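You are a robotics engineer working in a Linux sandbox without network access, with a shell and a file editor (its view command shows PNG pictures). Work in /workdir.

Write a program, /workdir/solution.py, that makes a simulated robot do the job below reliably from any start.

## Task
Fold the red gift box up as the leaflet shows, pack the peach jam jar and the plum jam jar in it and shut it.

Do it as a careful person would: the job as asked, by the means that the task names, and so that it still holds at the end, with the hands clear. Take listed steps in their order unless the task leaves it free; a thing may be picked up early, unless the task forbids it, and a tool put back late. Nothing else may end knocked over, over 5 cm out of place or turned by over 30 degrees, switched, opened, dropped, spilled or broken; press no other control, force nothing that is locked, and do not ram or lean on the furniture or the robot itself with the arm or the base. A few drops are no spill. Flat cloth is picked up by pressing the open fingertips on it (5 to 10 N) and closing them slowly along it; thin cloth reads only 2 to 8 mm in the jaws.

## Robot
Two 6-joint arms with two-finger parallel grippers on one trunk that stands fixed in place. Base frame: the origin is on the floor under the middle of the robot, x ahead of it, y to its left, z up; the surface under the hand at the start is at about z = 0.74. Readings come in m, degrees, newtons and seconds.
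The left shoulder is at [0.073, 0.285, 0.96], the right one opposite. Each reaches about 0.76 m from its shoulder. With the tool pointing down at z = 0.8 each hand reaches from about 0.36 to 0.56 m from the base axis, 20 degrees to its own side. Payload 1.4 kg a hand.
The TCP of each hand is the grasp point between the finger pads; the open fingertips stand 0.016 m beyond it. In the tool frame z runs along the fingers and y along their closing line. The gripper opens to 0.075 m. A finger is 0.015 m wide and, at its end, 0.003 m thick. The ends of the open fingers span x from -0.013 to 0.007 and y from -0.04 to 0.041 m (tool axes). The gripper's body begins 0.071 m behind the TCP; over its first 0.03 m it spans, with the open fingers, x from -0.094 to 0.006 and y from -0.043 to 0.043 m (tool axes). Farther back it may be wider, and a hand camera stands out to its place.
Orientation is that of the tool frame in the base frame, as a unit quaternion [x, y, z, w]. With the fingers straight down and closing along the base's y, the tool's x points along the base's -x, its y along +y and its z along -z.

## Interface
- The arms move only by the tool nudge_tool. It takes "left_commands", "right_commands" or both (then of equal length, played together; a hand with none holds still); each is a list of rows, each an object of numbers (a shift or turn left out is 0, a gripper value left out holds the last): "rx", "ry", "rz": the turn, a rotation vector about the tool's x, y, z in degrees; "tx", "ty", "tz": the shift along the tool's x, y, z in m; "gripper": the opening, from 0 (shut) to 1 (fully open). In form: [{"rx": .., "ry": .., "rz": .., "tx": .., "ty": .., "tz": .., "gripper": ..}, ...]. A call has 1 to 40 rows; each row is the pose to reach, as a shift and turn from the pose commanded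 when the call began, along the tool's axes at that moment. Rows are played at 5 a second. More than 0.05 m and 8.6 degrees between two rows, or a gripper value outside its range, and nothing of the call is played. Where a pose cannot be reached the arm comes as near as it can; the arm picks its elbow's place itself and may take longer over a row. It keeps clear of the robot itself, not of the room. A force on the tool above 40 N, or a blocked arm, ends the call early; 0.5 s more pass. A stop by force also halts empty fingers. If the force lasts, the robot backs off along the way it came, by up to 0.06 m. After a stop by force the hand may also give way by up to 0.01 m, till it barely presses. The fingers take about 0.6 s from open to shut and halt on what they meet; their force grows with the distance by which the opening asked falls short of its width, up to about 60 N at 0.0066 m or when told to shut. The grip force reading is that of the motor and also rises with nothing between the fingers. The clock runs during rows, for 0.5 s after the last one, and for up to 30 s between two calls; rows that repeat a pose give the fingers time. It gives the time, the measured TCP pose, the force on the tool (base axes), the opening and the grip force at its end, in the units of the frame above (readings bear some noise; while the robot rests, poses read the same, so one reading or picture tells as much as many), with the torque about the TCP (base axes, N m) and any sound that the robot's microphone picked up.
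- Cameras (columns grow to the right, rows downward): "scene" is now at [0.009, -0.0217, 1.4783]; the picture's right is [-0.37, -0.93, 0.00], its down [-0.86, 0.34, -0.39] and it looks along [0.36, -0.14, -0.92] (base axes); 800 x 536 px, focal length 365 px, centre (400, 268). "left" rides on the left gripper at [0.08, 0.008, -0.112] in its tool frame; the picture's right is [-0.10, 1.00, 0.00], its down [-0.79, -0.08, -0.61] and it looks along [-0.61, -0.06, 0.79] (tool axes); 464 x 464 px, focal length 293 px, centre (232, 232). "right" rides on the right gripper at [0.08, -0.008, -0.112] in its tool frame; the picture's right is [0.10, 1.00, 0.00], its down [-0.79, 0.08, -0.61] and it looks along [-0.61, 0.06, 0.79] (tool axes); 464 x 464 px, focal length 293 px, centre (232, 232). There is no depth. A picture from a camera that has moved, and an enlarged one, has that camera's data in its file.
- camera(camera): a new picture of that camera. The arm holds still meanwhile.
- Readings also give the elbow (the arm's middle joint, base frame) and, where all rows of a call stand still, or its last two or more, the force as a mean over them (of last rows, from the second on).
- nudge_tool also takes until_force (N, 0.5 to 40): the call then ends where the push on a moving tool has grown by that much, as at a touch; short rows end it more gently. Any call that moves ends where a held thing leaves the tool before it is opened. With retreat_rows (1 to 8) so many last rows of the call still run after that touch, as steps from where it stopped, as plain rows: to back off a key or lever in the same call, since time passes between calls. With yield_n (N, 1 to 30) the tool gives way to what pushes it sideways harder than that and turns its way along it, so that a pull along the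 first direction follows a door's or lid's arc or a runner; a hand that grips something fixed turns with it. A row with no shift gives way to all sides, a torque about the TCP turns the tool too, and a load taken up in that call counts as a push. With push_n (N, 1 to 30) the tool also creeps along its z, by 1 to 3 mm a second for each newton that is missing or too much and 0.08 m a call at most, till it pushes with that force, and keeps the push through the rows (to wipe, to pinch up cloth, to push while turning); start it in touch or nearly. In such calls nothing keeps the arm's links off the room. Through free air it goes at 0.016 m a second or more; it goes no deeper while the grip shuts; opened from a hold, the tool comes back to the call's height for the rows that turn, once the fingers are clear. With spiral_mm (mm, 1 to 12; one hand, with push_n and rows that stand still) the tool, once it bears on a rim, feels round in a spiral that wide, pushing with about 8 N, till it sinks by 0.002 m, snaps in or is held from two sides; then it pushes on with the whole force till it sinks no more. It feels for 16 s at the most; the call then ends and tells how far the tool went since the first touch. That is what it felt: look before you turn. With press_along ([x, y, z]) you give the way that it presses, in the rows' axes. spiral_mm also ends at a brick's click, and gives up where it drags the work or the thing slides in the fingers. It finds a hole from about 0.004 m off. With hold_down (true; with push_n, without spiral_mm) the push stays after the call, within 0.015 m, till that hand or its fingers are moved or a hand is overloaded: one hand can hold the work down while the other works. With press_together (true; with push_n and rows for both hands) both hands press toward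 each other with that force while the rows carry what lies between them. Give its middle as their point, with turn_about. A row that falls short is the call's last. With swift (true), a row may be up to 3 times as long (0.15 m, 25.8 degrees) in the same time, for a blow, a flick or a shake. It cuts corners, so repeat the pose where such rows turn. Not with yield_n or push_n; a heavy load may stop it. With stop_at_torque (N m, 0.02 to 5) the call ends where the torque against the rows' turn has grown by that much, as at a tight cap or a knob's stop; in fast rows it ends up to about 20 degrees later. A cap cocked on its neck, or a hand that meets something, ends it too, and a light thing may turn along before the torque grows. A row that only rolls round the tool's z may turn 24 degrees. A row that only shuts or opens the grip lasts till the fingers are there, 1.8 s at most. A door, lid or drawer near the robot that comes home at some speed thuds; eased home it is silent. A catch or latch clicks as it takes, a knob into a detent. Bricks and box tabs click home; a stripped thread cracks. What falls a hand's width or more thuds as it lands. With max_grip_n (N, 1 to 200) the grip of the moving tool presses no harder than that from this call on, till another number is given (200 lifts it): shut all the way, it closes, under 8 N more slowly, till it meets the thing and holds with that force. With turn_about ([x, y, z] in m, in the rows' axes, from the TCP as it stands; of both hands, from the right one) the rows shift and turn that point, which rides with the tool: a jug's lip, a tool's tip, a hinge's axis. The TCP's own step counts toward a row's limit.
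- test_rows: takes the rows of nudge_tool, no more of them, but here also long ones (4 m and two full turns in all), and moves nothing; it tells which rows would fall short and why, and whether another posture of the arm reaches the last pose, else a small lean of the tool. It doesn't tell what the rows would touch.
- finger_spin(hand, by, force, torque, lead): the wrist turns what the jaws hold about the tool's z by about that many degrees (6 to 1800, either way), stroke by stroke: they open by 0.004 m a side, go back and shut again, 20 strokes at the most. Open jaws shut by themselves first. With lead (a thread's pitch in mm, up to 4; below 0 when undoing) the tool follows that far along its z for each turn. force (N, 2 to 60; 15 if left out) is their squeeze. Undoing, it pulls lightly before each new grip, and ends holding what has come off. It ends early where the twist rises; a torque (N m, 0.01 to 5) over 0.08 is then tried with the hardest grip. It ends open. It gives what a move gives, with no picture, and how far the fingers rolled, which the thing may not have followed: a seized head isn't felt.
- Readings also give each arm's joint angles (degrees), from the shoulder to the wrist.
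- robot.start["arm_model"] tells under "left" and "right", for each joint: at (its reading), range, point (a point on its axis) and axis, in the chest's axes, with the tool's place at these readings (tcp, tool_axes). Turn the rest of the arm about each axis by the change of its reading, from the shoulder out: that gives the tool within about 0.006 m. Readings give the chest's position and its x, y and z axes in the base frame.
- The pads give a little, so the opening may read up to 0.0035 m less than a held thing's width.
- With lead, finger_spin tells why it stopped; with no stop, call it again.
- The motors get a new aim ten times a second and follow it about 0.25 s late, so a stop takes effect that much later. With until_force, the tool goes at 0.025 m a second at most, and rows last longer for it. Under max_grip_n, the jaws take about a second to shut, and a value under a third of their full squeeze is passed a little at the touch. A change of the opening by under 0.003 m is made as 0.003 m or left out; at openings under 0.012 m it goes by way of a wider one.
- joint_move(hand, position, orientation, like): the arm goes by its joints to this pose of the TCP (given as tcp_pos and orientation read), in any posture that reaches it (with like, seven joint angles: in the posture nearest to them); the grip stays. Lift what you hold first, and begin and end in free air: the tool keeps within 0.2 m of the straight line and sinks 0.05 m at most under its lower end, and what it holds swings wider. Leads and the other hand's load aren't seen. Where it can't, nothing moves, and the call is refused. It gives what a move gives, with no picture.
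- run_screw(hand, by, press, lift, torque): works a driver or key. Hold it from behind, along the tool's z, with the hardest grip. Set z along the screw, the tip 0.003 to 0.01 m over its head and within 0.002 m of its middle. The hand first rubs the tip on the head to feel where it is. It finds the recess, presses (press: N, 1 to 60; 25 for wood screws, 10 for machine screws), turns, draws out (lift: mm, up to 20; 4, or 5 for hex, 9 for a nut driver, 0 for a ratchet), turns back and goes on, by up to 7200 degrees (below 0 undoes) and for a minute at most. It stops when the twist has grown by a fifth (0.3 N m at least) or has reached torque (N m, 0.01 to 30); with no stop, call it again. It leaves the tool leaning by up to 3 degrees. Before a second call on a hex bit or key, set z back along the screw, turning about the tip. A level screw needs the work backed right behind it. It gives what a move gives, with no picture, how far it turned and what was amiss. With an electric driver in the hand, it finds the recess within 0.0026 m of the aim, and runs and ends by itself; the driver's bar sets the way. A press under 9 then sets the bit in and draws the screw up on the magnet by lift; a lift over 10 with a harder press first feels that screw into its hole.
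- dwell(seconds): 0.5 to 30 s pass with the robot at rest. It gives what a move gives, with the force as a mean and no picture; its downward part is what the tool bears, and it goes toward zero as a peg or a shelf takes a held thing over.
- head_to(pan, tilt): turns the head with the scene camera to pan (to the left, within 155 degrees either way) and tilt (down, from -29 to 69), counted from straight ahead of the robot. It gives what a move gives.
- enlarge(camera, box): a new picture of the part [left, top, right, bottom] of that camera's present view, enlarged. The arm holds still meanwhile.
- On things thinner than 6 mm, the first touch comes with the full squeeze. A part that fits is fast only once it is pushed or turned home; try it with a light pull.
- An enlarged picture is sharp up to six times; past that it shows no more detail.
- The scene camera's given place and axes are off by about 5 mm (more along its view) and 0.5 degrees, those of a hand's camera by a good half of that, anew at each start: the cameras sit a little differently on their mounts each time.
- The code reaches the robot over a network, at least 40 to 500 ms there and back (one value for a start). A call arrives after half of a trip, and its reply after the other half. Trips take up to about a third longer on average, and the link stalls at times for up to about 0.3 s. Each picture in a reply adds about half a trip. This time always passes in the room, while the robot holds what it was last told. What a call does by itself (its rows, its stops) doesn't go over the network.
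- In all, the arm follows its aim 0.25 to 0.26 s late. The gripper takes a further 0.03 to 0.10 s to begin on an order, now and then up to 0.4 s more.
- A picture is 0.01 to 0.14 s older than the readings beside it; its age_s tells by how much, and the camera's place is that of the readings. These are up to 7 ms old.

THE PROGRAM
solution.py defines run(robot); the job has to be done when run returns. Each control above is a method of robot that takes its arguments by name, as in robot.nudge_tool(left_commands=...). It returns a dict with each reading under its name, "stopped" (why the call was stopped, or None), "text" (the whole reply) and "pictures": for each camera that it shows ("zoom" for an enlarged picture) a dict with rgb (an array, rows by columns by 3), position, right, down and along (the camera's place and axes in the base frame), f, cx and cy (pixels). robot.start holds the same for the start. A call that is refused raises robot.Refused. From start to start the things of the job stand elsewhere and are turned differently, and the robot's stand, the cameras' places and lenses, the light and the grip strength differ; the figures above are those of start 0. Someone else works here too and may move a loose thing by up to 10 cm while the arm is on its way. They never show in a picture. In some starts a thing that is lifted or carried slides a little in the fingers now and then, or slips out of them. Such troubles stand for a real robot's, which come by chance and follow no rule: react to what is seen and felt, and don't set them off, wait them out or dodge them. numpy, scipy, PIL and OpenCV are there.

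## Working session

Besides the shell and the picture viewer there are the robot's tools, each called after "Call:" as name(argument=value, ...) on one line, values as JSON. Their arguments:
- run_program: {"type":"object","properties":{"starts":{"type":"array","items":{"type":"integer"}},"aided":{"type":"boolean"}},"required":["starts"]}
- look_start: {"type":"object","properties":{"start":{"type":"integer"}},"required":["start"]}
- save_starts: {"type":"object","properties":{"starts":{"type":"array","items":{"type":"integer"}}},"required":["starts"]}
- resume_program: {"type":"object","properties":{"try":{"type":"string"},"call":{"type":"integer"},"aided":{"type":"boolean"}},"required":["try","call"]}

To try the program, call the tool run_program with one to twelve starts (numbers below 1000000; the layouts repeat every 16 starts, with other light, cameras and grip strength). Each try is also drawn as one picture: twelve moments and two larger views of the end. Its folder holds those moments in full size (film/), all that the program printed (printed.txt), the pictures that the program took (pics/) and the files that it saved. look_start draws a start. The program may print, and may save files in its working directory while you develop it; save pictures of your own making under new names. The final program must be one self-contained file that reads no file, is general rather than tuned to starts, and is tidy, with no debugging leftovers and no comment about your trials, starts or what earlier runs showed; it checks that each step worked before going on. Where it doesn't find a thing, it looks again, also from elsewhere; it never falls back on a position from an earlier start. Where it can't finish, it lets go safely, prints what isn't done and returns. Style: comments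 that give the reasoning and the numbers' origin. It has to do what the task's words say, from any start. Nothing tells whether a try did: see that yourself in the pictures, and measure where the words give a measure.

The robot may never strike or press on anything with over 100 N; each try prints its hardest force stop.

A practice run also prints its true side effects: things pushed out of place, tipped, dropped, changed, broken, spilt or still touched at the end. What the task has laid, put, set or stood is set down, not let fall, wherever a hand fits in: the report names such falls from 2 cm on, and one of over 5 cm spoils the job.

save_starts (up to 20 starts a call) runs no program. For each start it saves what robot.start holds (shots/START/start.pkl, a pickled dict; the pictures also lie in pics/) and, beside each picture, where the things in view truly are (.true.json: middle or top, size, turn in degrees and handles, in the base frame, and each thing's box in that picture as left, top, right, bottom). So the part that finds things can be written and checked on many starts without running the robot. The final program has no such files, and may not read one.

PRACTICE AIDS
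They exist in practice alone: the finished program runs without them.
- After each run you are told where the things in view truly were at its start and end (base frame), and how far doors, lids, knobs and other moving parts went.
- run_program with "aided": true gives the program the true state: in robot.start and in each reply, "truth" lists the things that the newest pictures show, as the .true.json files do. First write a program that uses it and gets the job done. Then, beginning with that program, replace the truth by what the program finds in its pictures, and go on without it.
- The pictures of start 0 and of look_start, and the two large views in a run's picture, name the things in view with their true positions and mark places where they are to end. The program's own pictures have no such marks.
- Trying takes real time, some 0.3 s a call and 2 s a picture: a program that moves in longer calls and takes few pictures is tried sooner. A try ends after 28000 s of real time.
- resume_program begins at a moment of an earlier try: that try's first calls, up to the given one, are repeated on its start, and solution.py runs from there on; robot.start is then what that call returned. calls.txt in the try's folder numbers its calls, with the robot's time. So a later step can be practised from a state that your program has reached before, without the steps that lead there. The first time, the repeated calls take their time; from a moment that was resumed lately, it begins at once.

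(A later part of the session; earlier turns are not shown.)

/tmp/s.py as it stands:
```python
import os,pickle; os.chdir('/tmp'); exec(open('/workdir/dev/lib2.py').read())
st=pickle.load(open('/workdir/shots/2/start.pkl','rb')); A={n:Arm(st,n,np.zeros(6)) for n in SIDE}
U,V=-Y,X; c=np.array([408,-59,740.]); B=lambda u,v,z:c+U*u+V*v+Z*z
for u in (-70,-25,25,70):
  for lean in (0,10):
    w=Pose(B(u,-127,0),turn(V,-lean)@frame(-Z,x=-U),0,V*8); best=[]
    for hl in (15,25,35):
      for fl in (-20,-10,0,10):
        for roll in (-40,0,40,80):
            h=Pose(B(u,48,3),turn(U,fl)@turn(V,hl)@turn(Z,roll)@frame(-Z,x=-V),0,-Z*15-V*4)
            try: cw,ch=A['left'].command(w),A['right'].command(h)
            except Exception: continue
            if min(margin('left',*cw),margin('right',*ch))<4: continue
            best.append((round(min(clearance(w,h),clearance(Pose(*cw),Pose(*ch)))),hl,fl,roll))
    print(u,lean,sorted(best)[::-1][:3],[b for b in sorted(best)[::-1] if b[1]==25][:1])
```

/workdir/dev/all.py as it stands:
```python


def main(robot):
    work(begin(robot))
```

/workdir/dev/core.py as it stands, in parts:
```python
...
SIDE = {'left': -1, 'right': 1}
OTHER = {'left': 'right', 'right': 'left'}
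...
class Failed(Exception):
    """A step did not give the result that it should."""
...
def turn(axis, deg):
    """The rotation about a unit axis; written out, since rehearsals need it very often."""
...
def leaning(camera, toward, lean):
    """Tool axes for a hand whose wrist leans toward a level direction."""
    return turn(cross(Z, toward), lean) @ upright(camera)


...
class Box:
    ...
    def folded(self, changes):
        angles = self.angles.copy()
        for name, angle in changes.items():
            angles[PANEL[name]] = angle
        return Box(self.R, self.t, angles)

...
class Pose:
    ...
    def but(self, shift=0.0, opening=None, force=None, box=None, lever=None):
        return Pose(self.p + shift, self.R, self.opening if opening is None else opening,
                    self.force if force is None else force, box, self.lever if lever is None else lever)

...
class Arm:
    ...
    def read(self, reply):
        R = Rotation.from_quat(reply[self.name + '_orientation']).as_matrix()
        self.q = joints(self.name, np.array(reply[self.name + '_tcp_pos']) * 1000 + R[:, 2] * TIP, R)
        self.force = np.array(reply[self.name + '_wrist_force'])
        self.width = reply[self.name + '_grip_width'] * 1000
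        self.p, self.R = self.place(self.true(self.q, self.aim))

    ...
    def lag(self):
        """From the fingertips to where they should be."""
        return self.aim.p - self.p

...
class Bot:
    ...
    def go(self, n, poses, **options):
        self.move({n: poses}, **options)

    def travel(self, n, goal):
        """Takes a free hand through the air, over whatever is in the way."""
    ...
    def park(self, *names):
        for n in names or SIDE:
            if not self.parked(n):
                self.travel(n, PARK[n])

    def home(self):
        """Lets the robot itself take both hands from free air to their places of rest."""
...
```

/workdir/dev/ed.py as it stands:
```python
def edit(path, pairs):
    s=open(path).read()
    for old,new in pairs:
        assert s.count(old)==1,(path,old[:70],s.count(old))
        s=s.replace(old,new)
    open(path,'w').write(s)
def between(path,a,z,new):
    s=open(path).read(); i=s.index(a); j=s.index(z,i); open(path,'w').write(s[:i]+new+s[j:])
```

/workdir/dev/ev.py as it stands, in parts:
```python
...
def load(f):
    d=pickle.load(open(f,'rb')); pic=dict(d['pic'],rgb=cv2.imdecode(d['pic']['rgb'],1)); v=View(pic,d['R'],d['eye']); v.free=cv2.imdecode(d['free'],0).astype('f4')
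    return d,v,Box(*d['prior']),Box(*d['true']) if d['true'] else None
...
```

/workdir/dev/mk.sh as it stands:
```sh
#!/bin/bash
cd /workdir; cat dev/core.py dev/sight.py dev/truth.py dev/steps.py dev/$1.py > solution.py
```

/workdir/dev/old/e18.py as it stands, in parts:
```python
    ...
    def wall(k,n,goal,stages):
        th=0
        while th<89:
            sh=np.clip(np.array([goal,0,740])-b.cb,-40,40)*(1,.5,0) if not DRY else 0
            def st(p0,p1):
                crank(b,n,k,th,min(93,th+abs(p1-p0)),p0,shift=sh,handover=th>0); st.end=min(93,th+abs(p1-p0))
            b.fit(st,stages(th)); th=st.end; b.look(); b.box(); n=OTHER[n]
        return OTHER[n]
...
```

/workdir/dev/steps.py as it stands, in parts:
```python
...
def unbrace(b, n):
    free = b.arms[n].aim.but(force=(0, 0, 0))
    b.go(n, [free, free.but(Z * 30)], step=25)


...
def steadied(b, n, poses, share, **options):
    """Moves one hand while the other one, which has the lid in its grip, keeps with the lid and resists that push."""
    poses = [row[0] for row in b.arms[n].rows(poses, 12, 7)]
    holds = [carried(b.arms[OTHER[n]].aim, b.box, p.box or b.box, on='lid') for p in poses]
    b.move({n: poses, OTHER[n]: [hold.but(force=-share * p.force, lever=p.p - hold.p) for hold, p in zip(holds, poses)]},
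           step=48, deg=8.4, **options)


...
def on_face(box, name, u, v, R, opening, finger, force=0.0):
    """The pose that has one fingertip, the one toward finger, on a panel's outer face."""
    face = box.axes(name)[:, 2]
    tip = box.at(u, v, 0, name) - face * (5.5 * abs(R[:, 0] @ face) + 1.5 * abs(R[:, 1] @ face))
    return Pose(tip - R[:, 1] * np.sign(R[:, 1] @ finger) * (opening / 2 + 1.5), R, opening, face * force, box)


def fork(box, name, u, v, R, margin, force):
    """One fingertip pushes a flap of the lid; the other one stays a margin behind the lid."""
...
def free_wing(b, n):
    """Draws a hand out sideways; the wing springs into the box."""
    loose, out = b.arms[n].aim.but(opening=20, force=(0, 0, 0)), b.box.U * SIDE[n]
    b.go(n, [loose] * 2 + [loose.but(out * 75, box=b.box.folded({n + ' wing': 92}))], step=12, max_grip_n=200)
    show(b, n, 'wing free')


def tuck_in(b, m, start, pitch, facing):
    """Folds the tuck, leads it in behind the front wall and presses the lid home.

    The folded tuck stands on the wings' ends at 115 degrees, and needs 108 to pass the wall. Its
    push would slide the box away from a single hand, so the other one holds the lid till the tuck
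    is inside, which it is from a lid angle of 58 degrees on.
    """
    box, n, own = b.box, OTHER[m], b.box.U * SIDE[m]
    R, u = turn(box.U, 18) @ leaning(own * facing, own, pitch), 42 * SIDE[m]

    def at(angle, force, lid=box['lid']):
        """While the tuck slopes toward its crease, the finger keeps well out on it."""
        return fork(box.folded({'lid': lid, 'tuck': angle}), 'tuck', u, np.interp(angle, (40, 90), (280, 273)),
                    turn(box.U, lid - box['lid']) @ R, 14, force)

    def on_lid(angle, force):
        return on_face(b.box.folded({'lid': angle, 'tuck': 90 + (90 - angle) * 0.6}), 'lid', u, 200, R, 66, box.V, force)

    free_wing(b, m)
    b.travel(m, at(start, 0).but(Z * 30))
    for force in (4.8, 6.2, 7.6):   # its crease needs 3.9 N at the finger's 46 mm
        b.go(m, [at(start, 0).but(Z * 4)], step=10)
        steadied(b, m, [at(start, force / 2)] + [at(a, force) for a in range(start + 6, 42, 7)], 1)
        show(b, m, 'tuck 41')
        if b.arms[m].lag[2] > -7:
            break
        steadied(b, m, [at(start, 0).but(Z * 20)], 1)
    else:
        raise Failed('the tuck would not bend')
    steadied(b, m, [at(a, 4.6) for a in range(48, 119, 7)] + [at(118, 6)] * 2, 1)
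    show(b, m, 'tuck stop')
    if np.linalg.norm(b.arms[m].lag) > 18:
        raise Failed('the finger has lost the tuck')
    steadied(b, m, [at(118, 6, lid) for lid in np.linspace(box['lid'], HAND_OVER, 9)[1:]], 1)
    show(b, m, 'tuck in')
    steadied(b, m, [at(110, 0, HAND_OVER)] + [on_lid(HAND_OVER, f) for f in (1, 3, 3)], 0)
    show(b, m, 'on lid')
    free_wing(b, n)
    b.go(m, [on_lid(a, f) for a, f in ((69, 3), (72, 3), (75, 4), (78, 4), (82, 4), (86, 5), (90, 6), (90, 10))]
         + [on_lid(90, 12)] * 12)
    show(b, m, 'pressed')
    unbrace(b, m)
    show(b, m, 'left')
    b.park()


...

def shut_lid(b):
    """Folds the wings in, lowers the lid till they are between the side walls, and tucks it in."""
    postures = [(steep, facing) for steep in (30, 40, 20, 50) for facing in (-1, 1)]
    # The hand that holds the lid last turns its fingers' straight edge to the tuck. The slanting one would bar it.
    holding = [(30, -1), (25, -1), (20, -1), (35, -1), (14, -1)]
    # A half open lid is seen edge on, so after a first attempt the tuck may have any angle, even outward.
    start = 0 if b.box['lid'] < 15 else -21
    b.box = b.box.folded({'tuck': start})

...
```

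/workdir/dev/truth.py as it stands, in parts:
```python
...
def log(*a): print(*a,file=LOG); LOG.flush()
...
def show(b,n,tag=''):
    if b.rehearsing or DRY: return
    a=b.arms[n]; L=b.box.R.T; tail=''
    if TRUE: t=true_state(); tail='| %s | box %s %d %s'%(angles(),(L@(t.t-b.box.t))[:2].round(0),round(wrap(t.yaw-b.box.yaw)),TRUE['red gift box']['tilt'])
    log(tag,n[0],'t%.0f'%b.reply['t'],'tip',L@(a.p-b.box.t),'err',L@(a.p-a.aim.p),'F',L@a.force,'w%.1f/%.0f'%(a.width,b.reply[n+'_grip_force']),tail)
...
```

```bash
cd /workdir; cat runs/068_start311/log.txt | cut -c1-230 | tail -60; ls runs/068_start311 runs/068_start311/film
```

```text
== shut_lid call 295 t664 cpu1 [414.   2.] -89 front=90 back=89 LFE=88 LBE=103 LO=89 LT=80 LI=99 RFE=95 RBE=101 RO=96 RT=81 RI=99 | jars {} {'peach': -41, 'plum': 31}
FIT shut_lid.hold ['left', 3, 45, -1] 
see confirm 1 0.65 [1.4 0.1] -0.5 {'LI': 10, 'LBE': 16, 'LT': -11, 'RT': -9}
pinched l t674 tip [-67.4  60.2 153.7] err [-1.4 -0.7  3.8] F [-0.1 -0.3  1.3] w2.4/58 | back=89 front=89 LBE=90 LFE=90 LI=89 LO=90 LT=90 lid=-2 RT=89 | box [ 0. -1.] 1 0
led l t675 tip [-66.6  67.5 154.5] err [-0.6  6.6  4.5] F [ 0.5  3.2 -0.1] w2.4/58 | back=90 front=89 LBE=90 LFE=90 LI=89 LO=90 LT=90 RT=89 | box [ 0. 10.] -1 0
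FIT shut_lid.first_wing ['left', [30, -1]] 
wing 54 r t685 tip [111.2  44.1 132.4] err [-1.2 -3.9 -3.1] F [ 1.5  1.5 -1.1] w49.6/0 | LBE=90 LI=89 LT=90 LW=2 RBE=90 RFE=90 RI=90 RO=90 RT=89 RW=62 | box [1. 7.] -2 0
wing 108 r t687 tip [ 70.2  44.1 136.7] err [-2.5  0.2  1. ] F [ 2.3  1.9 -0.7] w59.2/0 | back=90 LBE=90 LT=90 RBE=90 RFE=90 RI=90 RO=90 RT=89 RW=109 | box [1. 7.] -1 0
wing 162 r t690 tip [ 42.8  53.8 136.4] err [2.3 0.9 1.2] F [ 1.4 -1.1  0.2] w18.4/0 | back=91 LBE=90 LT=90 RBE=90 RFE=90 RI=90 RO=90 RT=89 RW=160 | box [-0.  4.] -1 0
wing flat r t692 tip [ 43.3  57.3 136.6] err [3.3 0.5 1.5] F [1.5 0.1 1.3] w7.5/49 | back=90 LBE=90 LI=90 LT=90 lid=-2 RBE=90 RI=90 RO=90 RT=89 RW=172 | box [-0.  2.] -1 0
FIT shut_lid.last_wings ['left', {'left': (20, 1)}] 
wing 53 l t706 tip [-109.7   42.8  134. ] err [ 2.6 -5.2 -1.5] F [-0.9  1.7 -0.4] w49.3/0 | back=90 LBE=90 LI=90 LO=90 LT=90 LW=66 RBE=90 RI=90 RT=89 RW=172 | box [-3.  3.] -2 0
wing 107 l t708 tip [-69.4  44.1 138.3] err [3.1 0.  2.7] F [-2.   1.4  0.1] w59.2/0 | back=90 LBE=90 LI=90 LO=90 LT=90 LW=110 RBE=90 RI=90 RT=89 RW=172 | box [-3.  3.] -2 0
wing 161 l t711 tip [-43.3  53.9 136.3] err [-2.6  1.2  1. ] F [-0.5 -0.9 -0.8] w18.0/0 | back=90 LBE=90 LI=90 LO=90 LT=90 LW=161 lid=-2 RBE=90 RI=90 RT=89 RW=172 | box [-3.  1.] -1 0
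wing flat l t713 tip [-43.2  57.7 136. ] err [-3.2  0.9  0.9] F [-2.  -1.3  0.6] w7.8/47 | back=90 LBE=90 LI=90 LO=90 LT=90 LW=172 RBE=90 RI=90 RT=89 RW=172 | box [-2.  1.] -1 0
led r t716 tip [ 42.    4.2 114.8] err [ 2.  -3.9  2.4] F [ 2.4 -0.7  0.4] w7.5/49 | LBE=90 LFE=90 LI=90 LO=90 LT=90 LW=172 lid=45 RI=90 RO=90 RT=89 RW=172 | box [-1. -2.] -1 0
FIT tuck_in ['.', 'left', 0, 15, 1] 
wing free l t719 tip [-114.3    8.4  111.1] err [ 0.7  0.3 -1.4] F [ 0.  -1.7  0.2] w19.7/0 | LBE=90 LFE=90 LI=90 LO=90 LT=90 LW=100 lid=44 RI=90 RO=90 RT=89 RW=172 | box [-3.  0.] -2 0
tuck 41 l t727 tip [-42.  -48.  156.2] err [ 0.  -5.1 -3. ] F [-0.7  0.   3.5] w46.9/0 | back=91 front=90 LT=90 LW=100 lid=44 RBE=90 RFE=90 RI=90 RO=90 RT=89 RW=172 tuck=47 | box [-4.  0.] -1 0
tuck stop l t730 tip [-45.5  -8.8 114.9] err [-3.5 -1.8 -3.8] F [-1.4 -6.8  0.2] w56.4/3 | LFE=90 LI=90 LT=90 LW=100 lid=43 RBE=90 RFE=90 RI=90 RO=90 RT=89 RW=172 tuck=115 | box [-3.  2.] -5 1
tuck in l t732 tip [-46.2 -16.6  93. ] err [-4.2  2.4 -3.3] F [ 0.3 -2.4 -1.3] w56.4/2 | front=90 LFE=90 LT=90 LW=100 lid=60 RBE=90 RFE=90 RI=90 RO=90 RT=89 RW=172 tuck=115 | box [-1.  3.] -8 2
on lid l t736 tip [-39.4 -36.4 100.3] err [2.6 5.  5.1] F [-0.9  0.1  2.3] w66.6/1 | front=89 LFE=90 LT=90 LW=100 lid=63 RBE=90 RFE=90 RI=90 RO=90 RT=89 RW=172 tuck=106 | box [-0.  7.] -10 0
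wing free r t738 tip [113.5  -3.8  93.2] err [-1.5 -1.1 -1.9] F [-1.4  0.  -1.5] w20.4/0 | front=89 LFE=90 LT=90 LW=100 lid=63 RBE=90 RFE=90 RI=90 RO=90 RT=89 RW=122 tuck=106 | box [-0.  7.] -9 0
pressed l t743 tip [-41.8 -48.2  61.3] err [ 0.2  2.4 -2.2] F [ 1.1  1.4 11. ] w66.6/2 | front=89 LFE=90 LT=90 LW=100 lid=91 RBE=90 RFE=90 RI=90 RO=90 RT=89 RW=160 tuck=88 | box [-0.  7.] -9 0
left l t745 tip [-41.9 -48.9  91. ] err [ 0.1  1.6 -2.5] F [ 0.6  0.2 -0.4] w66.3/0 | front=89 LFE=90 LT=90 LW=100 lid=91 RBE=90 RFE=90 RI=90 RO=90 RT=89 RW=160 tuck=88 | box [-0.  7.] -9 0
see look 2 0.80 [ 1.3 -0.9] -0.5 {'RT': -9}
== done call 328 t754 cpu10 [448.  -0.] -97 front=90 back=91 lid=90 tuck=90 LFE=93 LBE=105 LO=89 LT=79 LI=99 LW=105 RFE=95 RBE=101 RO=90 RT=81 RI=99 RW=75 | jars {} {'peach': -41, 'plum': 31}
runs/068_start311:
calls.txt
ck
data
film
film.png
log.txt
pics
printed.txt
solution.py

runs/068_start311/film:
00_0s.png
01_36s.png
02_63s.png
03_103s.png
04_158s.png
05_205s.png
06_292s.png
07_367s.png
08_510s.png
09_664s.png
10_701s.png
11_757s.png
```

```bash
cd /workdir; diff dev/old/v2/steps.py dev/steps.py
```

```text
49,50c49
<     """Moves one hand while the other one, which has the work in its grip, resists that push."""
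<     hold = b.arms[OTHER[n]].aim
---
>     """Moves one hand while the other one, which has the lid in its grip, keeps with the lid and resists that push."""
52c51,52
<     b.move({n: poses, OTHER[n]: [hold.but(force=-share * p.force, lever=p.p - hold.p) for p in poses]},
---
>     holds = [carried(b.arms[OTHER[n]].aim, b.box, p.box or b.box, on='lid') for p in poses]
>     b.move({n: poses, OTHER[n]: [hold.but(force=-share * p.force, lever=p.p - hold.p) for hold, p in zip(holds, poses)]},
622,623c622,623
< def lower_lid(b, angle, names):
<     """Turns the lid about its hinge with the hands that hold it."""
---
> def lead_lid(b, names, angle, x, yaw):
>     """Turns the lid to an angle with the hands that hold it, and slides the box to a place meanwhile."""
625,626c625,630
<     states = [box.folded({'lid': a}) for a in np.linspace(box['lid'], angle, int(abs(angle - box['lid']) / 4) + 2)[1:]]
<     b.move({n: [carried(b.arms[n].aim, box, state, b.arms[n].aim.force, 'lid') for state in states] for n in names})
---
>     now = np.array([*box.t[:2], box.yaw, box['lid']])
>     change = np.array([x - now[0], -now[1], wrap(yaw - box.yaw), angle - now[3]])
>     shares = np.linspace(0, 1, int(np.abs(change / (8, 8, 2, 4)).max()) + 2)[1:]
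>     states = [box.placed(*place).folded({'lid': a}) for *place, a in now + shares[:, None] * change]
>     b.move({n: [carried(b.arms[n].aim, box, state, on='lid') for state in states] for n in names})
>     show(b, names[0] if isinstance(names, list) else 'right', 'led')
639,640c643,645
<     The other hand holds the lid till the tuck is folded. The tuck then stands on the wings' ends at
<     115 degrees; it needs 108 to pass the wall.
---
>     The folded tuck stands on the wings' ends at 115 degrees, and needs 108 to pass the wall. Its
>     push would slide the box away from a single hand, so the other one holds the lid till the tuck
>     is inside, which it is from a lid angle of 58 degrees on.
645c650
<     def at(angle, force, margin=14):
---
>     def at(angle, force, lid=box['lid']):
647c652,656
<         return fork(box.folded({'tuck': angle}), 'tuck', u, np.interp(angle, (40, 90), (280, 273)), R, margin, force)
---
>         return fork(box.folded({'lid': lid, 'tuck': angle}), 'tuck', u, np.interp(angle, (40, 90), (280, 273)),
>                     turn(box.U, lid - box['lid']) @ R, 14, force)
> 
>     def on_lid(angle, force):
>         return on_face(b.box.folded({'lid': angle, 'tuck': 90 + (90 - angle) * 0.6}), 'lid', u, 200, R, 66, box.V, force)
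664,668c673
<     steadied(b, m, [at(116, 6, 7), at(116, 5, 4)] + [at(116, 0, 2).but(force=R[:, 2] * 2)] * 2, 0.5)
<     show(b, m, 'forked')
<     b.go(n, [b.arms[n].aim.but(force=(0, 0, 0))])
<     free_wing(b, n)
<     lower_lid(b, 70, [m])
---
>     steadied(b, m, [at(118, 6, lid) for lid in np.linspace(box['lid'], HAND_OVER, 9)[1:]], 1)
670,671c675,679
<     b.go(m, [on_face(b.box.folded({'lid': a, 'tuck': 90 + (90 - a) * 0.7}), 'lid', u, 200, R, 66, box.V, f)
<              for a, f in ((70, 3), (72, 3), (75, 4), (78, 4), (82, 4), (86, 5), (90, 6), (90, 10), *[(90, 12)] * 12)])
---
>     steadied(b, m, [at(110, 0, HAND_OVER)] + [on_lid(HAND_OVER, f) for f in (1, 3, 3)], 0)
>     show(b, m, 'on lid')
>     free_wing(b, n)
>     b.go(m, [on_lid(a, f) for a, f in ((69, 3), (72, 3), (75, 4), (78, 4), (82, 4), (86, 5), (90, 6), (90, 10))]
>          + [on_lid(90, 12)] * 12)
677a686,688
> HAND_OVER, LID_X = 65, 440
> 
> 
687c698,699
<     def hold(m, *posture):
---
>     def hold(m, yaw, *posture):
>         """The other wrist will be near the end of its roll; each degree that the box is turned spares it two."""
689a702
>         lead_lid(b, [m], b.box['lid'], BOX_X, -90 - yaw * SIDE[m])
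699,700c712
<         lower_lid(b, 47, SIDE)
<         show(b, 'right', 'lowered')
---
>         lead_lid(b, SIDE, 47, LID_X, -90 - 2 * SIDE[m])
705c717
<         b.first(hold, [(m, steep, facing) for steep in (45, 35) for facing in (-1, 1) for m in flat])
---
>         b.first(hold, [(m, yaw, steep, facing) for steep in (45, 35) for facing in (-1, 1) for yaw in (3, 6, 0) for m in flat])
```

```bash
cd /workdir; ls runs | tail -30; grep -h -A6 "^tuck stop" runs/066_start311/log.txt | cut -c1-220 | head -12; echo; for f in $(grep -l "^forked" runs/06*/log.txt runs/05[5-9]*/log.txt 2>/dev/null | tail -14); do echo $f; grep -A3 "^tuck stop" $f | head -4 | sed -E 's/(back|front|L[FB]E|R[FB]E|[LR][OIT])=[0-9-]+ //g' | cut -c1-200; done
```

```text
062_start142
063_start208
063_start209
063_start210
063_start211
063_start212
063_start214
063_start217
063_start218
063_start220
063_start221
063_start222
063_start223
064_start209
065_start304
065_start305
065_start307
065_start308
065_start309
065_start311
065_start312
065_start313
065_start315
065_start316
065_start317
065_start319
066_start311
066_start312
067_start311
068_start311
tuck stop l t725 tip [-46.5  -9.4 115.6] err [-4.5 -2.4 -3.1] F [-0.6 -5.7  0.4] w56.4/3 | LFE=90 LI=90 LO=90 LT=90 LW=100 lid=43 RFE=90 RI=90 RO=90 RT=89 RW=172 tuck=115 | box [-3.  1.] -4 1
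forked l t726 tip [-42.5 -12.  121.3] err [-0.5  2.4  4.1] F [-0.8 -1.6  3. ] w43.9/1 | front=90 LFE=90 LI=90 LT=90 LW=100 lid=45 RFE=90 RI=90 RO=90 RT=89 RW=172 tuck=106 | box [-1.  6.] -6 0
wing free r t730 tip [113.1   7.2 110.1] err [-1.9 -0.9 -2.4] F [-0.  -0.6  0. ] w19.7/0 | front=90 LFE=90 LI=90 LT=90 LW=100 lid=46 RFE=90 RI=90 RO=90 RT=89 RW=103 tuck=106 | box [0. 7.] -5 0
tuck in l t732 tip [-41.8 -24.9  91.3] err [0.2 2.4 6.1] F [-0.6 -0.1  2.3] w43.5/1 | front=90 LFE=90 LI=90 LT=90 LW=100 lid=66 RFE=90 RI=90 RO=90 RT=89 RW=103 tuck=106 | box [0. 8.] -5 0
pressed l t737 tip [-43.9 -50.4  61.6] err [-1.9  0.2 -1.9] F [ 0.   0.5 10.1] w66.0/2 | front=89 LFE=90 LI=90 LO=90 LT=90 LW=100 lid=91 RI=90 RO=90 RT=89 RW=103 tuck=88 | box [-1.  4.] -4 0
left l t739 tip [-43.2 -49.5  91.3] err [-1.2  1.  -2.2] F [ 0.7  1.5 -1.6] w65.6/0 | front=89 LFE=90 LI=90 LT=90 LW=100 lid=91 RFE=90 RI=90 RO=90 RT=89 RW=103 tuck=88 | box [-1.  4.] -4 0
see look 33 0.78 [ 2.1 -0.6] -0.2 {'LT': -11, 'RT': -8, 'RO': 7, 'RFE': 7}

runs/062_start131/log.txt
tuck stop l t848 tip [-48.5  -8.5 115.3] err [-6.5 -0.7 -2.6] F [-1.2 -4.5  0.6] w57.0/2 | LW=100 lid=43 RW=172 tuck=115 | box [0. 1.] -5 2
forked l t850 tip [-45.  -13.  118.6] err [-3.   2.3  2.2] F [-0.5 -0.4  3.1] w44.4/1 | LW=100 lid=47 RW=172 tuck=105 | box [2. 4.] -7 0
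wing free r t854 tip [114.8   5.9 108.6] err [-0.2 -1.2 -3.5] F [-0.2  0.1 -0.7] w20.0/0 | LW=100 lid=47 RW=103 tuck=105 | box [3. 6.] -6 0
tuck in l t856 tip [-43.1 -24.5  89.2] err [-1.1  3.3  4.7] F [-0.4 -0.2  2.1] w43.7/1 | LW=100 lid=66 RW=103 tuck=106 | box [3. 6.] -6 0
runs/062_start133/log.txt
tuck stop l t778 tip [-48.6 -12.  112.2] err [-6.6 -3.  -4.6] F [-0.5 -4.1  0.7] w58.8/3 | LW=100 lid=44 RW=172 tuck=115 | box [-4. -3.] -5 0
forked l t780 tip [-45.9 -11.2 115.4] err [-3.9  5.4  0.1] F [-2.7 -1.   1. ] w45.0/7 | LW=100 lid=45 RW=172 tuck=115 | box [-3.  1.] -7 0
  TEXT ['stopped in row 8 (left hand): the held thing left the tool; the commanded pose is now the measured one']
wing free r t784 tip [114.6   5.  108.3] err [-0.4 -0.8 -3.1] F [-0.1 -0.7 -0.5] w20.4/0 | LW=100 lid=46 RW=107 tuck=115 | box [-2.  1.] -7 0
runs/062_start134/log.txt
tuck stop l t792 tip [-50.6 -11.  114.2] err [-8.6 -3.9 -4.5] F [-1.4 -6.2  0.1] w56.8/2 | LW=100 lid=44 RW=172 tuck=115 | box [-2. -4.] -7 0
  TEXT ['stopped in row 6 (left hand): the held thing left the tool; the commanded pose is now the measured one']
forked l t795 tip [-44.4 -14.3 119.8] err [-2.4  0.3  2.7] F [-1.  -1.4  4. ] w43.6/1 | LW=100 lid=46 RW=172 tuck=108 | box [-1.  1.] -8 0
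wing free r t799 tip [114.1   8.3 112.1] err [-0.9  0.2 -0.3] F [-1.2  0.  -0.7] w19.6/0 | LW=100 lid=45 RW=103 tuck=107 | box [2. 4.] -7 0
runs/062_start135/log.txt
tuck stop l t798 tip [-51.6 -12.1 113.6] err [-9.6 -4.9 -5. ] F [-1.6 -5.9  1. ] w56.9/2 | LW=100 lid=44 RW=172 tuck=115 | box [-3. -5.] -7 0
  TEXT ['stopped in row 6 (left hand): the held thing left the tool; the commanded pose is now the measured one']
forked l t802 tip [-48.4 -12.8 117.9] err [-6.4  1.9  0.9] F [-1.2 -0.5  3.6] w43.6/3 | LW=100 lid=45 RW=172 tuck=115 | box [-2. -2.] -8 0
wing free r t805 tip [113.6   6.4 110.1] err [-1.4 -1.6 -2.3] F [-0.3 -1.   0.1] w19.4/0 | LW=100 lid=45 RW=103 tuck=114 | box [2. 0.] -7 0
runs/062_start136/log.txt
tuck stop l t850 tip [-47.4 -10.  115.6] err [-5.4 -2.6 -2.7] F [-0.5 -5.   1. ] w57.7/2 | LW=100 lid=44 RW=172 tuck=115 | box [0. 0.] -5 0
forked l t852 tip [-45.1 -10.7 118.5] err [-3.1  4.3  1.8] F [-1.5  0.   1.8] w42.9/2 | LW=100 lid=44 RW=172 tuck=114 | box [1. 4.] -7 0
wing free r t856 tip [114.8   7.2 110.3] err [-0.2 -0.4 -1.9] F [ 0.   0.6 -1. ] w19.5/0 | LW=100 lid=45 RW=103 tuck=113 | box [2. 5.] -6 0
tuck in l t858 tip [-45.6 -24.5  87.9] err [-3.6  3.1  3.1] F [0.  1.1 1.6] w43.3/2 | LW=100 lid=66 RW=103 tuck=111 | box [2. 5.] -6 0
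runs/062_start137/log.txt
tuck stop l t841 tip [-47.5  -8.2 114.3] err [-5.5 -0.5 -3.7] F [-1.3 -4.7  0.9] w56.8/2 | LW=100 lid=44 RW=172 tuck=115 | box [-0.  1.] -7 0
forked l t843 tip [-45.2  -8.7 116.4] err [-3.2  6.5 -0.2] F [-1.   0.8  2.3] w44.3/4 | LW=100 lid=44 RW=172 tuck=115 | box [-0.  4.] -9 0
  TEXT ['stopped in row 9 (left hand): the held thing left the tool; the commanded pose is now the measured one']
wing free r t848 tip [114.1   6.2 109.7] err [-0.9 -1.1 -2.4] F [-1.6 -0.4 -1.8] w19.6/0 | LW=100 lid=45 RW=103 tuck=113 | box [1. 4.] -8 0
runs/062_start139/log.txt
tuck stop l t830 tip [-49.5 -11.6 112. ] err [-7.5 -2.6 -4.8] F [-1.5 -5.3  0.8] w57.2/2 | LW=100 lid=44 RW=172 tuck=115 | box [-1.  0.] -6 1
forked l t832 tip [-45.7 -11.1 116. ] err [-3.7  5.5  0.8] F [-1.2  0.2  1.2] w44.0/4 | LW=100 lid=45 RW=172 tuck=115 | box [-0.  2.] -8 0
wing free r t836 tip [114.3   4.9 108.8] err [-0.7 -0.8 -2.6] F [-0.4  0.4 -1.5] w20.0/0 | LW=100 lid=45 RW=103 tuck=115 | box [1. 3.] -7 0
tuck in l t838 tip [-46.2 -23.9  86.1] err [-4.2  4.7  2.9] F [-1.5  0.9  1.2] w43.6/2 | LW=100 lid=67 RW=103 tuck=112 | box [1. 3.] -7 0
runs/062_start141/log.txt
tuck stop l t786 tip [-48.3  -9.9 112.9] err [-6.3 -2.1 -5. ] F [-2.4 -5.3  0.4] w57.0/2 | LW=100 lid=44 RW=172 tuck=115 | box [-1. -2.] -9 1
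forked l t787 tip [-45.7  -9.1 115.8] err [-3.7  6.2 -0.6] F [-1.4  0.3  0.4] w44.7/6 | LW=100 lid=45 RW=172 tuck=115 | box [-0. -0.] -10 0
  TEXT ['stopped in row 8 (left hand): the held thing left the tool; the commanded pose is now the measured one']
wing free r t791 tip [114.5   5.5 109.7] err [-0.5 -1.6 -2.3] F [-0.2 -0.1 -1. ] w19.8/0 | LW=100 lid=45 RW=103 tuck=113 | box [1. 2.] -9 0
runs/062_start142/log.txt
tuck stop l t913 tip [-47.5  -2.  125.8] err [-5.5  4.5  6. ] F [-2.9 -8.7  3.8] w56.7/4 | LW=102 lid=43 RW=172 tuck=-4 | box [-5. -2.] -5 0
  TEXT ['stopped in row 7 (left hand): the held thing left the tool; the commanded pose is now the measured one']
forked l t917 tip [-44.7 -11.2 119.4] err [-2.7  2.7  1.2] F [-0.9 -0.4  1.9] w43.7/4 | LW=102 lid=44 RW=172 | box [-2.  4.] -5 1
wing free r t921 tip [115.2   0.4 122.2] err [0.2 0.5 0.1] F [-0.9  0.6 -0.3] w20.3/0 | LW=102 lid=43 RW=103 | box [-3.  5.] -3 0
runs/066_start311/log.txt
tuck stop l t725 tip [-46.5  -9.4 115.6] err [-4.5 -2.4 -3.1] F [-0.6 -5.7  0.4] w56.4/3 | LW=100 lid=43 RW=172 tuck=115 | box [-3.  1.] -4 1
forked l t726 tip [-42.5 -12.  121.3] err [-0.5  2.4  4.1] F [-0.8 -1.6  3. ] w43.9/1 | LW=100 lid=45 RW=172 tuck=106 | box [-1.  6.] -6 0
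wing free r t730 tip [113.1   7.2 110.1] err [-1.9 -0.9 -2.4] F [-0.  -0.6  0. ] w19.7/0 | LW=100 lid=46 RW=103 tuck=106 | box [0. 7.] -5 0
tuck in l t732 tip [-41.8 -24.9  91.3] err [0.2 2.4 6.1] F [-0.6 -0.1  2.3] w43.5/1 | LW=100 lid=66 RW=103 tuck=106 | box [0. 8.] -5 0
runs/066_start312/log.txt
tuck stop l t833 tip [-47.3  -8.5 115.2] err [-5.3 -1.2 -3.2] F [-1.2 -5.  -0.1] w56.0/2 | LW=100 lid=43 RW=172 tuck=115 | box [1. 3.] -4 1
forked l t835 tip [-45.4  -8.9 117. ] err [-3.4  5.9  0.1] F [-1.1  1.   1.7] w45.0/6 | LW=100 lid=44 RW=172 tuck=115 | box [1. 4.] -6 0
wing free r t839 tip [114.6   6.6 109.8] err [-0.4 -1.2 -2.5] F [ 0.9  0.2 -0.1] w19.8/0 | LW=100 lid=45 RW=103 tuck=115 | box [2. 5.] -6 0
tuck in l t841 tip [-44.8 -22.4  87.8] err [-2.8  5.2  2.9] F [-0.4  0.3  1.1] w44.2/3 | LW=100 lid=66 RW=103 tuck=112 | box [3. 5.] -6 0
runs/056_start2/log.txt
tuck stop l t629 tip [-49.2  -5.8 115.8] err [-7.2  1.3 -2.8] F [ 0.2 -4.1 -0.1] w56.8/2 | LW=100 lid=44 RW=172 tuck=113 | box [-2.  5.] -6 0
forked l t631 tip [-44.8  -6.5 120. ] err [-2.8  9.2  3.3] F [-0.8  0.8  3.1] w39.4/11 | LW=100 lid=44 RW=172 tuck=115 | box [-2.  8.] -7 0
  TEXT ['stopped in row 7 (left hand): the held thing left the tool; the commanded pose is now the measured one']
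ERROR Failed('stopped in row 7 (left hand): the held thing left the tool; the commanded pose is now the measured one') [('run', 557), ('main', 1136), ('shut_lid', 1131), ('first_wing', 1090), ('second
runs/057_start2/log.txt
tuck stop l t630 tip [-47.6  -6.4 118. ] err [-5.6  0.7 -0.7] F [ 0.3 -4.   0. ] w55.8/2 | LW=100 lid=43 RW=172 tuck=114 | box [-3.  6.] -5 1
forked l t633 tip [-42.9  -7.3 118.9] err [-0.9  7.3  1.8] F [-0.7  0.6  1.3] w43.5/2 | LW=100 lid=44 RW=172 tuck=113 | box [-2.  7.] -7 0
wing free r t637 tip [115.4   8.5 110.8] err [ 0.4  0.5 -1.7] F [-1.  -0.9 -2.1] w20.1/0 | LW=100 lid=44 RW=103 tuck=112 | box [-1.  8.] -7 0
tuck in l t638 tip [-42.9 -19.9  94.8] err [-0.9  5.8  2.3] F [0.1 1.7 2.9] w43.5/3 | LW=100 lid=62 RW=103 tuck=110 | box [-1.  8.] -7 0
runs/059_start10/log.txt
tuck stop l t745 tip [-47.2  -8.4 116. ] err [-5.2 -0.6 -1.9] F [-0.4 -5.4  0.9] w56.2/3 | LW=100 lid=44 RW=172 tuck=115 | box [-1.  0.] -6 0
forked l t747 tip [-44.3  -9.9 117.8] err [-2.3  5.5  1.4] F [0.6 1.5 2.6] w44.3/3 | LW=100 lid=44 RW=172 tuck=114 | box [-1.  3.] -8 0
  TEXT ['stopped in row 9 (left hand): the held thing left the tool; the commanded pose is now the measured one']
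wing free r t751 tip [114.4   6.4 110.7] err [-0.6 -0.7 -1.3] F [-0.1 -0.9  0.3] w19.7/0 | LW=99 lid=45 RW=103 tuck=111 | box [1. 4.] -8 0
```

```bash
cd /workdir; cat dev/mc.py; python3 - <<'E'
import pickle
d=pickle.load(open('runs/068_start311/ck/328.pkl','rb'))
T=d[6]
for k in ('red gift box','peach jam jar','plum jam jar'): print(k,T[k])
E
```

```text
"""Planning test: python3 dev/mc.py <step> <count> [seed]; random arm errors and box places, no physics."""
import sys,pickle,os,collections,traceback,time,numpy as np
src=''.join(open('/workdir/dev/%s.py'%f).read() for f in('core','sight','truth','steps'))
os.makedirs(f'/tmp/d{os.getpid()}'); os.chdir(f'/tmp/d{os.getpid()}'); exec(compile(src,'all.py','exec')); DRY=True
st=pickle.load(open('/workdir/shots/2/start.pkl','rb')); st['text']=''; ERR=pickle.load(open('/workdir/dev/errs.pkl','rb'))
class Rb:
    start=st; Refused=KeyError
    def nudge_tool(s,**k): pass
    def joint_move(s,**k): pass
def note(s,r):
    s.clicks+=2
    for a in s.arms.values(): a.width=7 if a.width==3 else a.width
Bot.note=note; look=lambda b,*a:None; confirm=lambda b:None
FITS=[]; NO=collections.Counter()
def trace(b,step,option,why):
    if 'travel' in step.__qualname__: return
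    if why: NO[step.__name__+':'+why]+=1
    else: FITS.append((step.__name__,[o for o in option if isinstance(o,(str,int,tuple,dict))]))
WHY=collections.Counter(); _check=Bot.check; SPAN={}
def check(b,state,moving,box,touch):
    where=lambda:'/'.join([f.name for f in traceback.extract_stack() if f.filename=='all.py' and f.name not in('first','go','move','<lambda>','steadied','play','work')][-2:])
    try: _check(b,state,moving,box,touch)
    except Unfit as e:
        if os.environ.get('WHY'):
            msg=''
            for n in moving:
                pose,q,cmd,lag=state[n]; c,r=b.arms[n].balls(q,pose.opening)
                if str(e)=='joint limit': msg+=''.join(' %s q%d%s'%(n[0],i+1,'-+'[int(cmd[i]>(LOWEST[i]+HIGHEST[i])/2)]) for i in range(6) if min(cmd[i]-LOWEST[i],HIGHEST[i]-cmd[i])<4)
                if str(e)=='box':
                    d=(box.distance(c)-r)[touch:]; i=d.argmin()+touch; R,t=box.frames(); loc=(c[i]-t[:,None])@R
                    j=np.hypot(np.maximum(beyond(loc[...,:2]),0),np.maximum(np.abs(loc[...,2]-1.5)-1.5,0)).argmin()
                    if d.min()<3: msg+=' %s %s %s'%(n[0],(pose.R.T@(c[i]-pose.p)).round(0),PANELS[j][0])
            WHY[where(),str(e),msg]+=1
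        raise
Bot.check=check
UP={'front':89,'back':90,**{s+' '+k:a for s in SIDE for k,a in (('outer',90),('top',81),('inner',99),('front ear',90),('back ear',90))}}
def make(seed,spread=1.0):
    g=np.random.default_rng(seed); b=Bot(Rb()); keys=list(ERR)
    for n,a in b.arms.items():
        a.adopt(ERROR_MEAN+(ERR[keys[g.integers(len(keys))]][n]-ERROR_MEAN)*1.15*g.choice([-1,1])); a.aim=PARK[n]; a.command=a.solve(PARK[n])[1]; a.p,a.R=a.aim.p,a.aim.R
    b.room=g.choice([590,620,700,760]); j=lambda s,m:np.clip(g.normal()*s*spread,-m*spread,m*spread)
    b.box=Box(turn(Z,-90+j(3,8)),(BOX_X+j(9,22),j(6,15),TABLE)).folded({**UP,'back':89+j(1.5,3),'lid':j(1.5,3)})
    return b,g
if __name__=='__main__':
    what,count=sys.argv[1],int(sys.argv[2]); first=int(sys.argv[3]) if len(sys.argv)>3 else 0; res=collections.Counter(); used=collections.Counter(); t0=time.time()
    for seed in range(first,first+count):
        b,g=make(seed,float(os.environ.get('S',1))); FITS.clear(); NO.clear(); b.margin=int(os.environ.get('M',0))
        if what=='retry': b.box=b.box.folded({'lid':g.uniform(25,62),'tuck':g.uniform(30,65),'left wing':100,'right wing':103})
        box=b.box
        try: shut_lid(b); res['ok']+=1; used.update(str(f) for f in FITS)
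        except Unfit as e: res['unfit']+=1; print(seed,box.t[:2].round(0),round(box.yaw),'lid %.0f'%box['lid'],'played' if FITS else '',dict(NO.most_common(4)))
    print(dict(res),'%.1fs each'%((time.time()-t0)/count)); [print('  ',v,k) for k,v in sorted(used.items())]
    for k,v in WHY.most_common(int(os.environ.get('WHY',0))): print(v,*k)
red gift box {'name': 'red gift box', 'centre': [0.461, -0.008, 0.741], 'size': [0.186, 0.113, 0.003], 'yaw': -97.0, 'tilt': 0, 'foot_top_z': [0.74, 0.743]}
peach jam jar {'name': 'peach jam jar', 'centre': [0.457, 0.028, 0.764], 'size': [0.054, 0.054, 0.042], 'yaw': 87.0, 'tilt': 0, 'foot_top_z': [0.743, 0.785]}
plum jam jar {'name': 'plum jam jar', 'centre': [0.446, -0.04, 0.764], 'size': [0.054, 0.054, 0.042], 'yaw': -105.0, 'tilt': 0, 'foot_top_z': [0.743, 0.785]}
```

```bash
cd /workdir; export OMP_NUM_THREADS=1; mkdir -p dev/old/v3a; cp dev/core.py dev/steps.py dev/old/v3a/; python3 - <<'E'
import sys; sys.path.insert(0,'dev')
from ed import *
s=open('dev/steps.py').read()
a=s.index('def tuck_in('); z=s.index('def shut_lid(')
new='''def tuck_in(b, m, start, pitch, facing):
    """Folds the tuck, leads it in behind the front wall and presses the lid home.

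    The other hand holds the lid till the tuck is folded. The tuck then stands on the wings' ends at
    115 degrees; it needs 108 to pass the wall. This hand keeps it so, with its second finger behind
    the lid, since the other one must let its wing go while that still swings clear of the jars.
    """
    box, n, own = b.box, OTHER[m], b.box.U * SIDE[m]
    R, u = turn(box.U, 18) @ leaning(own * facing, own, pitch), 42 * SIDE[m]

    def at(angle, force, margin=14, lid=box['lid']):
        """While the tuck slopes toward its crease, the finger keeps well out on it."""
        return fork(box.folded({'lid': lid, 'tuck': angle}), 'tuck', u, np.interp(angle, (40, 90), (280, 273)),
                    turn(box.U, lid - box['lid']) @ R, margin, force)

    def forked(lid):
        """The springs of tuck and lid together push the hand up with 4 N and toward the robot with 2."""
        pose = at(118, 0, -1, lid)
        return pose.but(force=box.V * 1.5 - Z * 3.5, box=pose.box)

    free_wing(b, m)
    b.travel(m, at(start, 0).but(Z * 30))
    for force in (4.8, 6.2, 7.6):   # its crease needs 3.9 N at the finger's 46 mm
        b.go(m, [at(start, 0).but(Z * 4)], step=10)
        steadied(b, m, [at(start, force / 2)] + [at(a, force) for a in range(start + 6, 42, 7)], 1)
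        show(b, m, 'tuck 41')
        if b.arms[m].lag[2] > -7:
            break
        steadied(b, m, [at(start, 0).but(Z * 20)], 1)
    else:
        raise Failed('the tuck would not bend')
    steadied(b, m, [at(a, 4.6) for a in range(48, 119, 7)] + [at(118, 5.5)] * 2, 1)
    show(b, m, 'tuck stop')
    if np.linalg.norm(b.arms[m].lag) > 18:
        raise Failed('the finger has lost the tuck')
    steadied(b, m, [at(118, 5, 14, 51), at(118, 5, 7, 54), at(118, 4, 3, 54)] + [forked(54)] * 2, 1)
    show(b, m, 'forked')
    b.go(n, [b.arms[n].aim.but(force=(0, 0, 0))])
    free_wing(b, n)
    b.go(m, [forked(a) for a in range(58, 71, 4)])
    show(b, m, 'tuck in')
    b.go(m, [on_face(b.box.folded({'lid': a, 'tuck': 90 + (90 - a) * 0.7}), 'lid', u, 200, R, 66, box.V, f)
             for a, f in ((70, 3), (72, 3), (75, 4), (78, 4), (82, 4), (86, 5), (90, 6), (90, 10), *[(90, 12)] * 12)])
    show(b, m, 'pressed')
    unbrace(b, m)
    show(b, m, 'left')
    b.park()


LID_X = 440


'''
open('dev/steps.py','w').write(s[:a]+new+s[z:])
E
dev/mk.sh r1; time WHY=10 python3 dev/mc.py lid 12
```

```text
{'ok': 12} 5.1s each
   10 ('first_wing', ['left', (30, -1)])
   2 ('first_wing', ['right', (30, -1)])
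   10 ('hold', ['left', 3, 45, -1])
   2 ('hold', ['right', 3, 45, -1])
   4 ('last_wings', ['left', {'left': (20, 1)}])
   1 ('last_wings', ['left', {'left': (30, -1)}])
   5 ('last_wings', ['left', {'left': (40, -1)}])
   1 ('last_wings', ['right', {'right': (20, 1)}])
   1 ('last_wings', ['right', {'right': (40, -1)}])
   10 ('tuck_in', ['left', 0, 15, 1])
   2 ('tuck_in', ['right', 0, 15, 1])
105 tuck_in/travel box  l [  4. -12.  -2.] lid
85 last_wings/fold_wings joint limit  l q6+
85 tuck_in/travel box  l [  4. -12.  -2.] left wing
55 tuck_in/travel box  l [ 4. 12. -2.] left wing
45 last_wings/fold_wings box  l [-80.  10. -84.] tuck
35 tuck_in/travel box  l [ 4. 12. -2.] lid
20 last_wings/fold_wings box  l [-56.  10. -84.] tuck
20 last_wings/fold_wings joint limit  r q6+
15 tuck_in/travel box  l [ -5. -12.  -2.] left wing
15 tuck_in/travel box  r [ 4. 12. -2.] right wing
real	1m2.181s
user	1m1.456s
sys	0m0.539s
```

Call:
resume_program(try="066_start311", call=293, aided=true)

```text
start 311: the program ran to its end; ended at 758 s after 38 calls; force stops 0; side effects: none; picture: runs/069_start311/film.png
truly, at the start (base frame, m): red gift box middle [0.398, -0.094, 0.741], turned 178.0 degrees; peach jam jar middle [0.338, 0.173, 0.761], turned 95.0 degrees; red gift box inside top [0.398, -0.098, 0.743], turned 178.0 degrees; plum jam jar middle [0.26, -0.433, 0.761], turned -97.0 degrees; red gift box right lid wing middle [0.285, -0.27, 0.741], turned to 0.0 degrees (shut 90.0, open 0.0); red gift box lid middle [0.392, -0.274, 0.741], turned to -0.0 degrees (shut 90.0, open 0.0); red gift box tuck flap middle [0.389, -0.359, 0.741], turned to -0.0 degrees (shut 90.0, open 0.0); red gift box right back ear middle [0.28, -0.179, 0.741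], turned to 0.0 degrees (shut 90.0, open 0.0); red gift box back wall middle [0.395, -0.185, 0.741], turned to -0.0 degrees (shut 90.0, open 0.0); red gift box right front ear middle [0.286, -0.001, 0.741], turned to -0.0 degrees (shut 90.0, open 0.0); red gift box left lid wing middle [0.499, -0.277, 0.741], turned to 0.0 degrees (shut 90.0, open 0.0); red gift box right outer wall middle [0.271, -0.09, 0.741], turned to -0.0 degrees (shut 90.0, open 0.0); red gift box right wall top middle [0.233, -0.089, 0.741], turned to 0.0 degrees (shut 90.0, open 0.0); red gift box front wall middle [0.401, -0.004, 0.741], turned to 0.0 degrees (shut 90.0, open 0.0); red gift box left back ear middle [0.51, -0.187, 0.741], turned to 0.0 degrees (shut 90.0, open 0.0); red gift box right inner wall middle [0.197, -0.088, 0.741], turned to 0.0 degrees (shut 90.0, open 0.0)
truly, at the end (base frame, m): red gift box middle [0.455, -0.007, 0.741], turned -91.0 degrees; red gift box right wall top middle [0.453, -0.097, 0.81], turned to 89.1 degrees (shut 90.0, open 0.0); red gift box left wall top middle [0.457, 0.084, 0.81], turned to 89.8 degrees (shut 90.0, open 0.0); red gift box left front ear middle [0.425, 0.084, 0.774], turned to 89.5 degrees (shut 90.0, open 0.0); red gift box right front ear middle [0.421, -0.096, 0.774], turned to 89.5 degrees (shut 90.0, open 0.0)
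truly, parts that move: red gift box right lid wing turns from 90 (shut) to 0 (open) degrees: 0 at the start, 0 to 172 on the way, 103.2 at the end; red gift box lid turns from 90 (shut) to 0 (open) degrees: -0 at the start, -2 to 91.3 on the way, 91.3 at the end; red gift box tuck flap turns from 90 (shut) to 0 (open) degrees: -0 at the start, -0.2 to 114.8 on the way, 88.3 at the end; red gift box right back ear turns from 90 (shut) to 0 (open) degrees: 0 at the start, 0 to 0 on the way, 0 at the end; red gift box back wall turns from 90 (shut) to 0 (open) degrees: -0 at the start, -0 to 91.1 on the way, 91.1 at the end; red gift box right front ear turns from 90 (shut) to 0 (open) degrees: -0 at the start, -0 to 89.5 on the way, 89.5 at the end; red gift box left lid wing turns from 90 (shut) to 0 (open) degrees: 0 at the start, 0 to 172 on the way, 99.5 at the end; red gift box right outer wall turns from 90 (shut) to 0 (open) degrees: -0 at the start, -0 to 89.6 on the way, 89.6 at the end
shut lid
```

```bash
cd /workdir; cat > dev/lidlog.sh <<'E'
#!/bin/bash
grep -A${2:-14} "^led r\|^FIT tuck_in" $1/log.txt | sed -E 's/(back|front|L[FB]E|R[FB]E|[LR][OIT])=[0-9-]+ //g' | cut -c1-190
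E
chmod +x dev/lidlog.sh; dev/lidlog.sh runs/069_start311; grep "== shut_lid" runs/062_start13{1,4}/log.txt runs/066_start312/log.txt runs/066_start311/log.txt | cut -c1-90; grep -n "" runs/065_start311/calls.txt | sed -n 315,345p | cut -c1-140; cat runs/065_start311/printed.txt | tail -22
```

```text
led r t716 tip [ 42.6   4.3 114. ] err [ 2.6 -3.8  1.6] F [2.9 0.3 1.1] w7.8/48 | LW=172 lid=45 RW=172 | box [ 1. -2.] -1 0
FIT tuck_in ['.', 'left', 0, 15, 1] 
wing free l t719 tip [-114.4    8.2  110.7] err [ 0.6  0.1 -1.8] F [ 0.2 -0.7 -0.2] w20.7/0 | LW=100 lid=44 RW=172 | box [-2.  0.] -2 0
tuck 41 l t727 tip [-42.5 -47.8 156.2] err [-0.5 -4.9 -2.9] F [ 0.5 -0.9  2.9] w46.9/0 | LW=100 lid=44 RW=172 tuck=48 | box [-4.  0.] -1 0
tuck stop l t730 tip [-44.7  -9.3 114.5] err [-2.7 -2.3 -4.2] F [-0.9 -5.4  0.5] w56.4/2 | LW=100 lid=43 RW=172 tuck=115 | box [-2.  2.] -5 1
  TEXT ['stopped in row 4 (left hand): the held thing left the tool; the commanded pose is now the measured one']
  TEXT ['stopped in row 4 (left hand): the held thing left the tool; the commanded pose is now the measured one']
forked l t734 tip [-44.8 -16.5 113.5] err [-2.8  3.7  6.7] F [-2.8 -3.9  6.6] w39.8/1 | LW=100 lid=52 RW=172 tuck=107 | box [-0.  5.] -7 0
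wing free r t738 tip [112.9   1.4 105.1] err [-2.1 -1.8 -1. ] F [-0.3 -0.6 -1.1] w19.7/0 | LW=100 lid=54 RW=103 tuck=104 | box [-0.  7.] -7 0
tuck in l t739 tip [-44.1 -24.2  87.1] err [-2.1  3.3  3.1] F [-1.  -1.2  4.7] w39.4/0 | LW=100 lid=72 RW=103 tuck=103 | box [1. 8.] -7 0
pressed l t745 tip [-45.4 -51.2  61.5] err [-3.4 -0.7 -2. ] F [ 0.1 -0.2 11.7] w66.0/2 | LW=100 lid=91 RW=103 tuck=88 | box [-1.  1.] -3 0
left l t747 tip [-44.8 -51.6  89.7] err [-2.8 -1.1 -3.8] F [-0.3  1.2 -1.1] w65.6/0 | LW=100 lid=91 RW=103 tuck=88 | box [-1.  1.] -3 0
see look 2 0.78 [1.7 0. ] -0.5 {'RFE': 7, 'RT': -8, 'LT': -11, 'LFE': 3}
== done call 331 t756 cpu9 [443.   2.] -91 lid=90 tuck=90 LW=105 RW=105 | jars {} {'peach': -41, 'plum': 31}
runs/062_start131/log.txt:== shut_lid call 327 t781 cpu49 [407.   0.] -88 front=89 back=90
runs/062_start134/log.txt:== shut_lid call 306 t729 cpu50 [404.   2.] -90 front=90 back=89
runs/066_start312/log.txt:== shut_lid call 317 t767 cpu64 [411.   4.] -90 front=89 back=89
runs/066_start311/log.txt:== shut_lid call 293 t663 cpu49 [414.   2.] -89 front=90 back=89
315:315 715.9 s nudge_tool
316:316 719.1 s nudge_tool
317:317 720.9 s nudge_tool
318:318 721.7 s nudge_tool
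319:319 722.5 s nudge_tool
320:320 725.4 s nudge_tool
321:321 727.4 s nudge_tool
322:322 733.0 s nudge_tool
323:323 734.6 s nudge_tool
324:324 738.6 s nudge_tool
325:325 742.9 s nudge_tool
326:326 743.0 s enlarge
327:327 745.8 s camera
328:328 752.4 s nudge_tool
329:329 754.2 s nudge_tool
330:330 757.7 s nudge_tool
331:331 759.5 s nudge_tool
332:332 761.5 s nudge_tool
333:333 762.9 s nudge_tool
334:334 764.5 s nudge_tool
335:335 766.0 s nudge_tool
336:336 767.3 s nudge_tool
337:337 770.5 s nudge_tool
338:338 777.6 s nudge_tool
339:339 778.9 s nudge_tool
340:340 781.9 s nudge_tool
341:341 785.1 s nudge_tool
342:342 788.6 s nudge_tool
343:343 792.3 s nudge_tool
344:344 794.9 s nudge_tool
345:345 799.1 s nudge_tool
    broken off: the finger has lost the tuck
shut lid
    broken off: the left wing is not in the jaws
shut lid
    broken off: the finger has lost the tuck
shut lid
    broken off: the finger has lost the tuck
shut lid
    broken off: the finger has lost the tuck
shut lid
    broken off: the finger has lost the tuck
shut lid
    broken off: out of reach
shut lid
    broken off: out of reach
shut lid
    broken off: out of reach
shut lid
    broken off: out of reach
shut lid
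    broken off: out of reach
Giving up: "shut lid" keeps failing. Not done: the lid is not shut.
```

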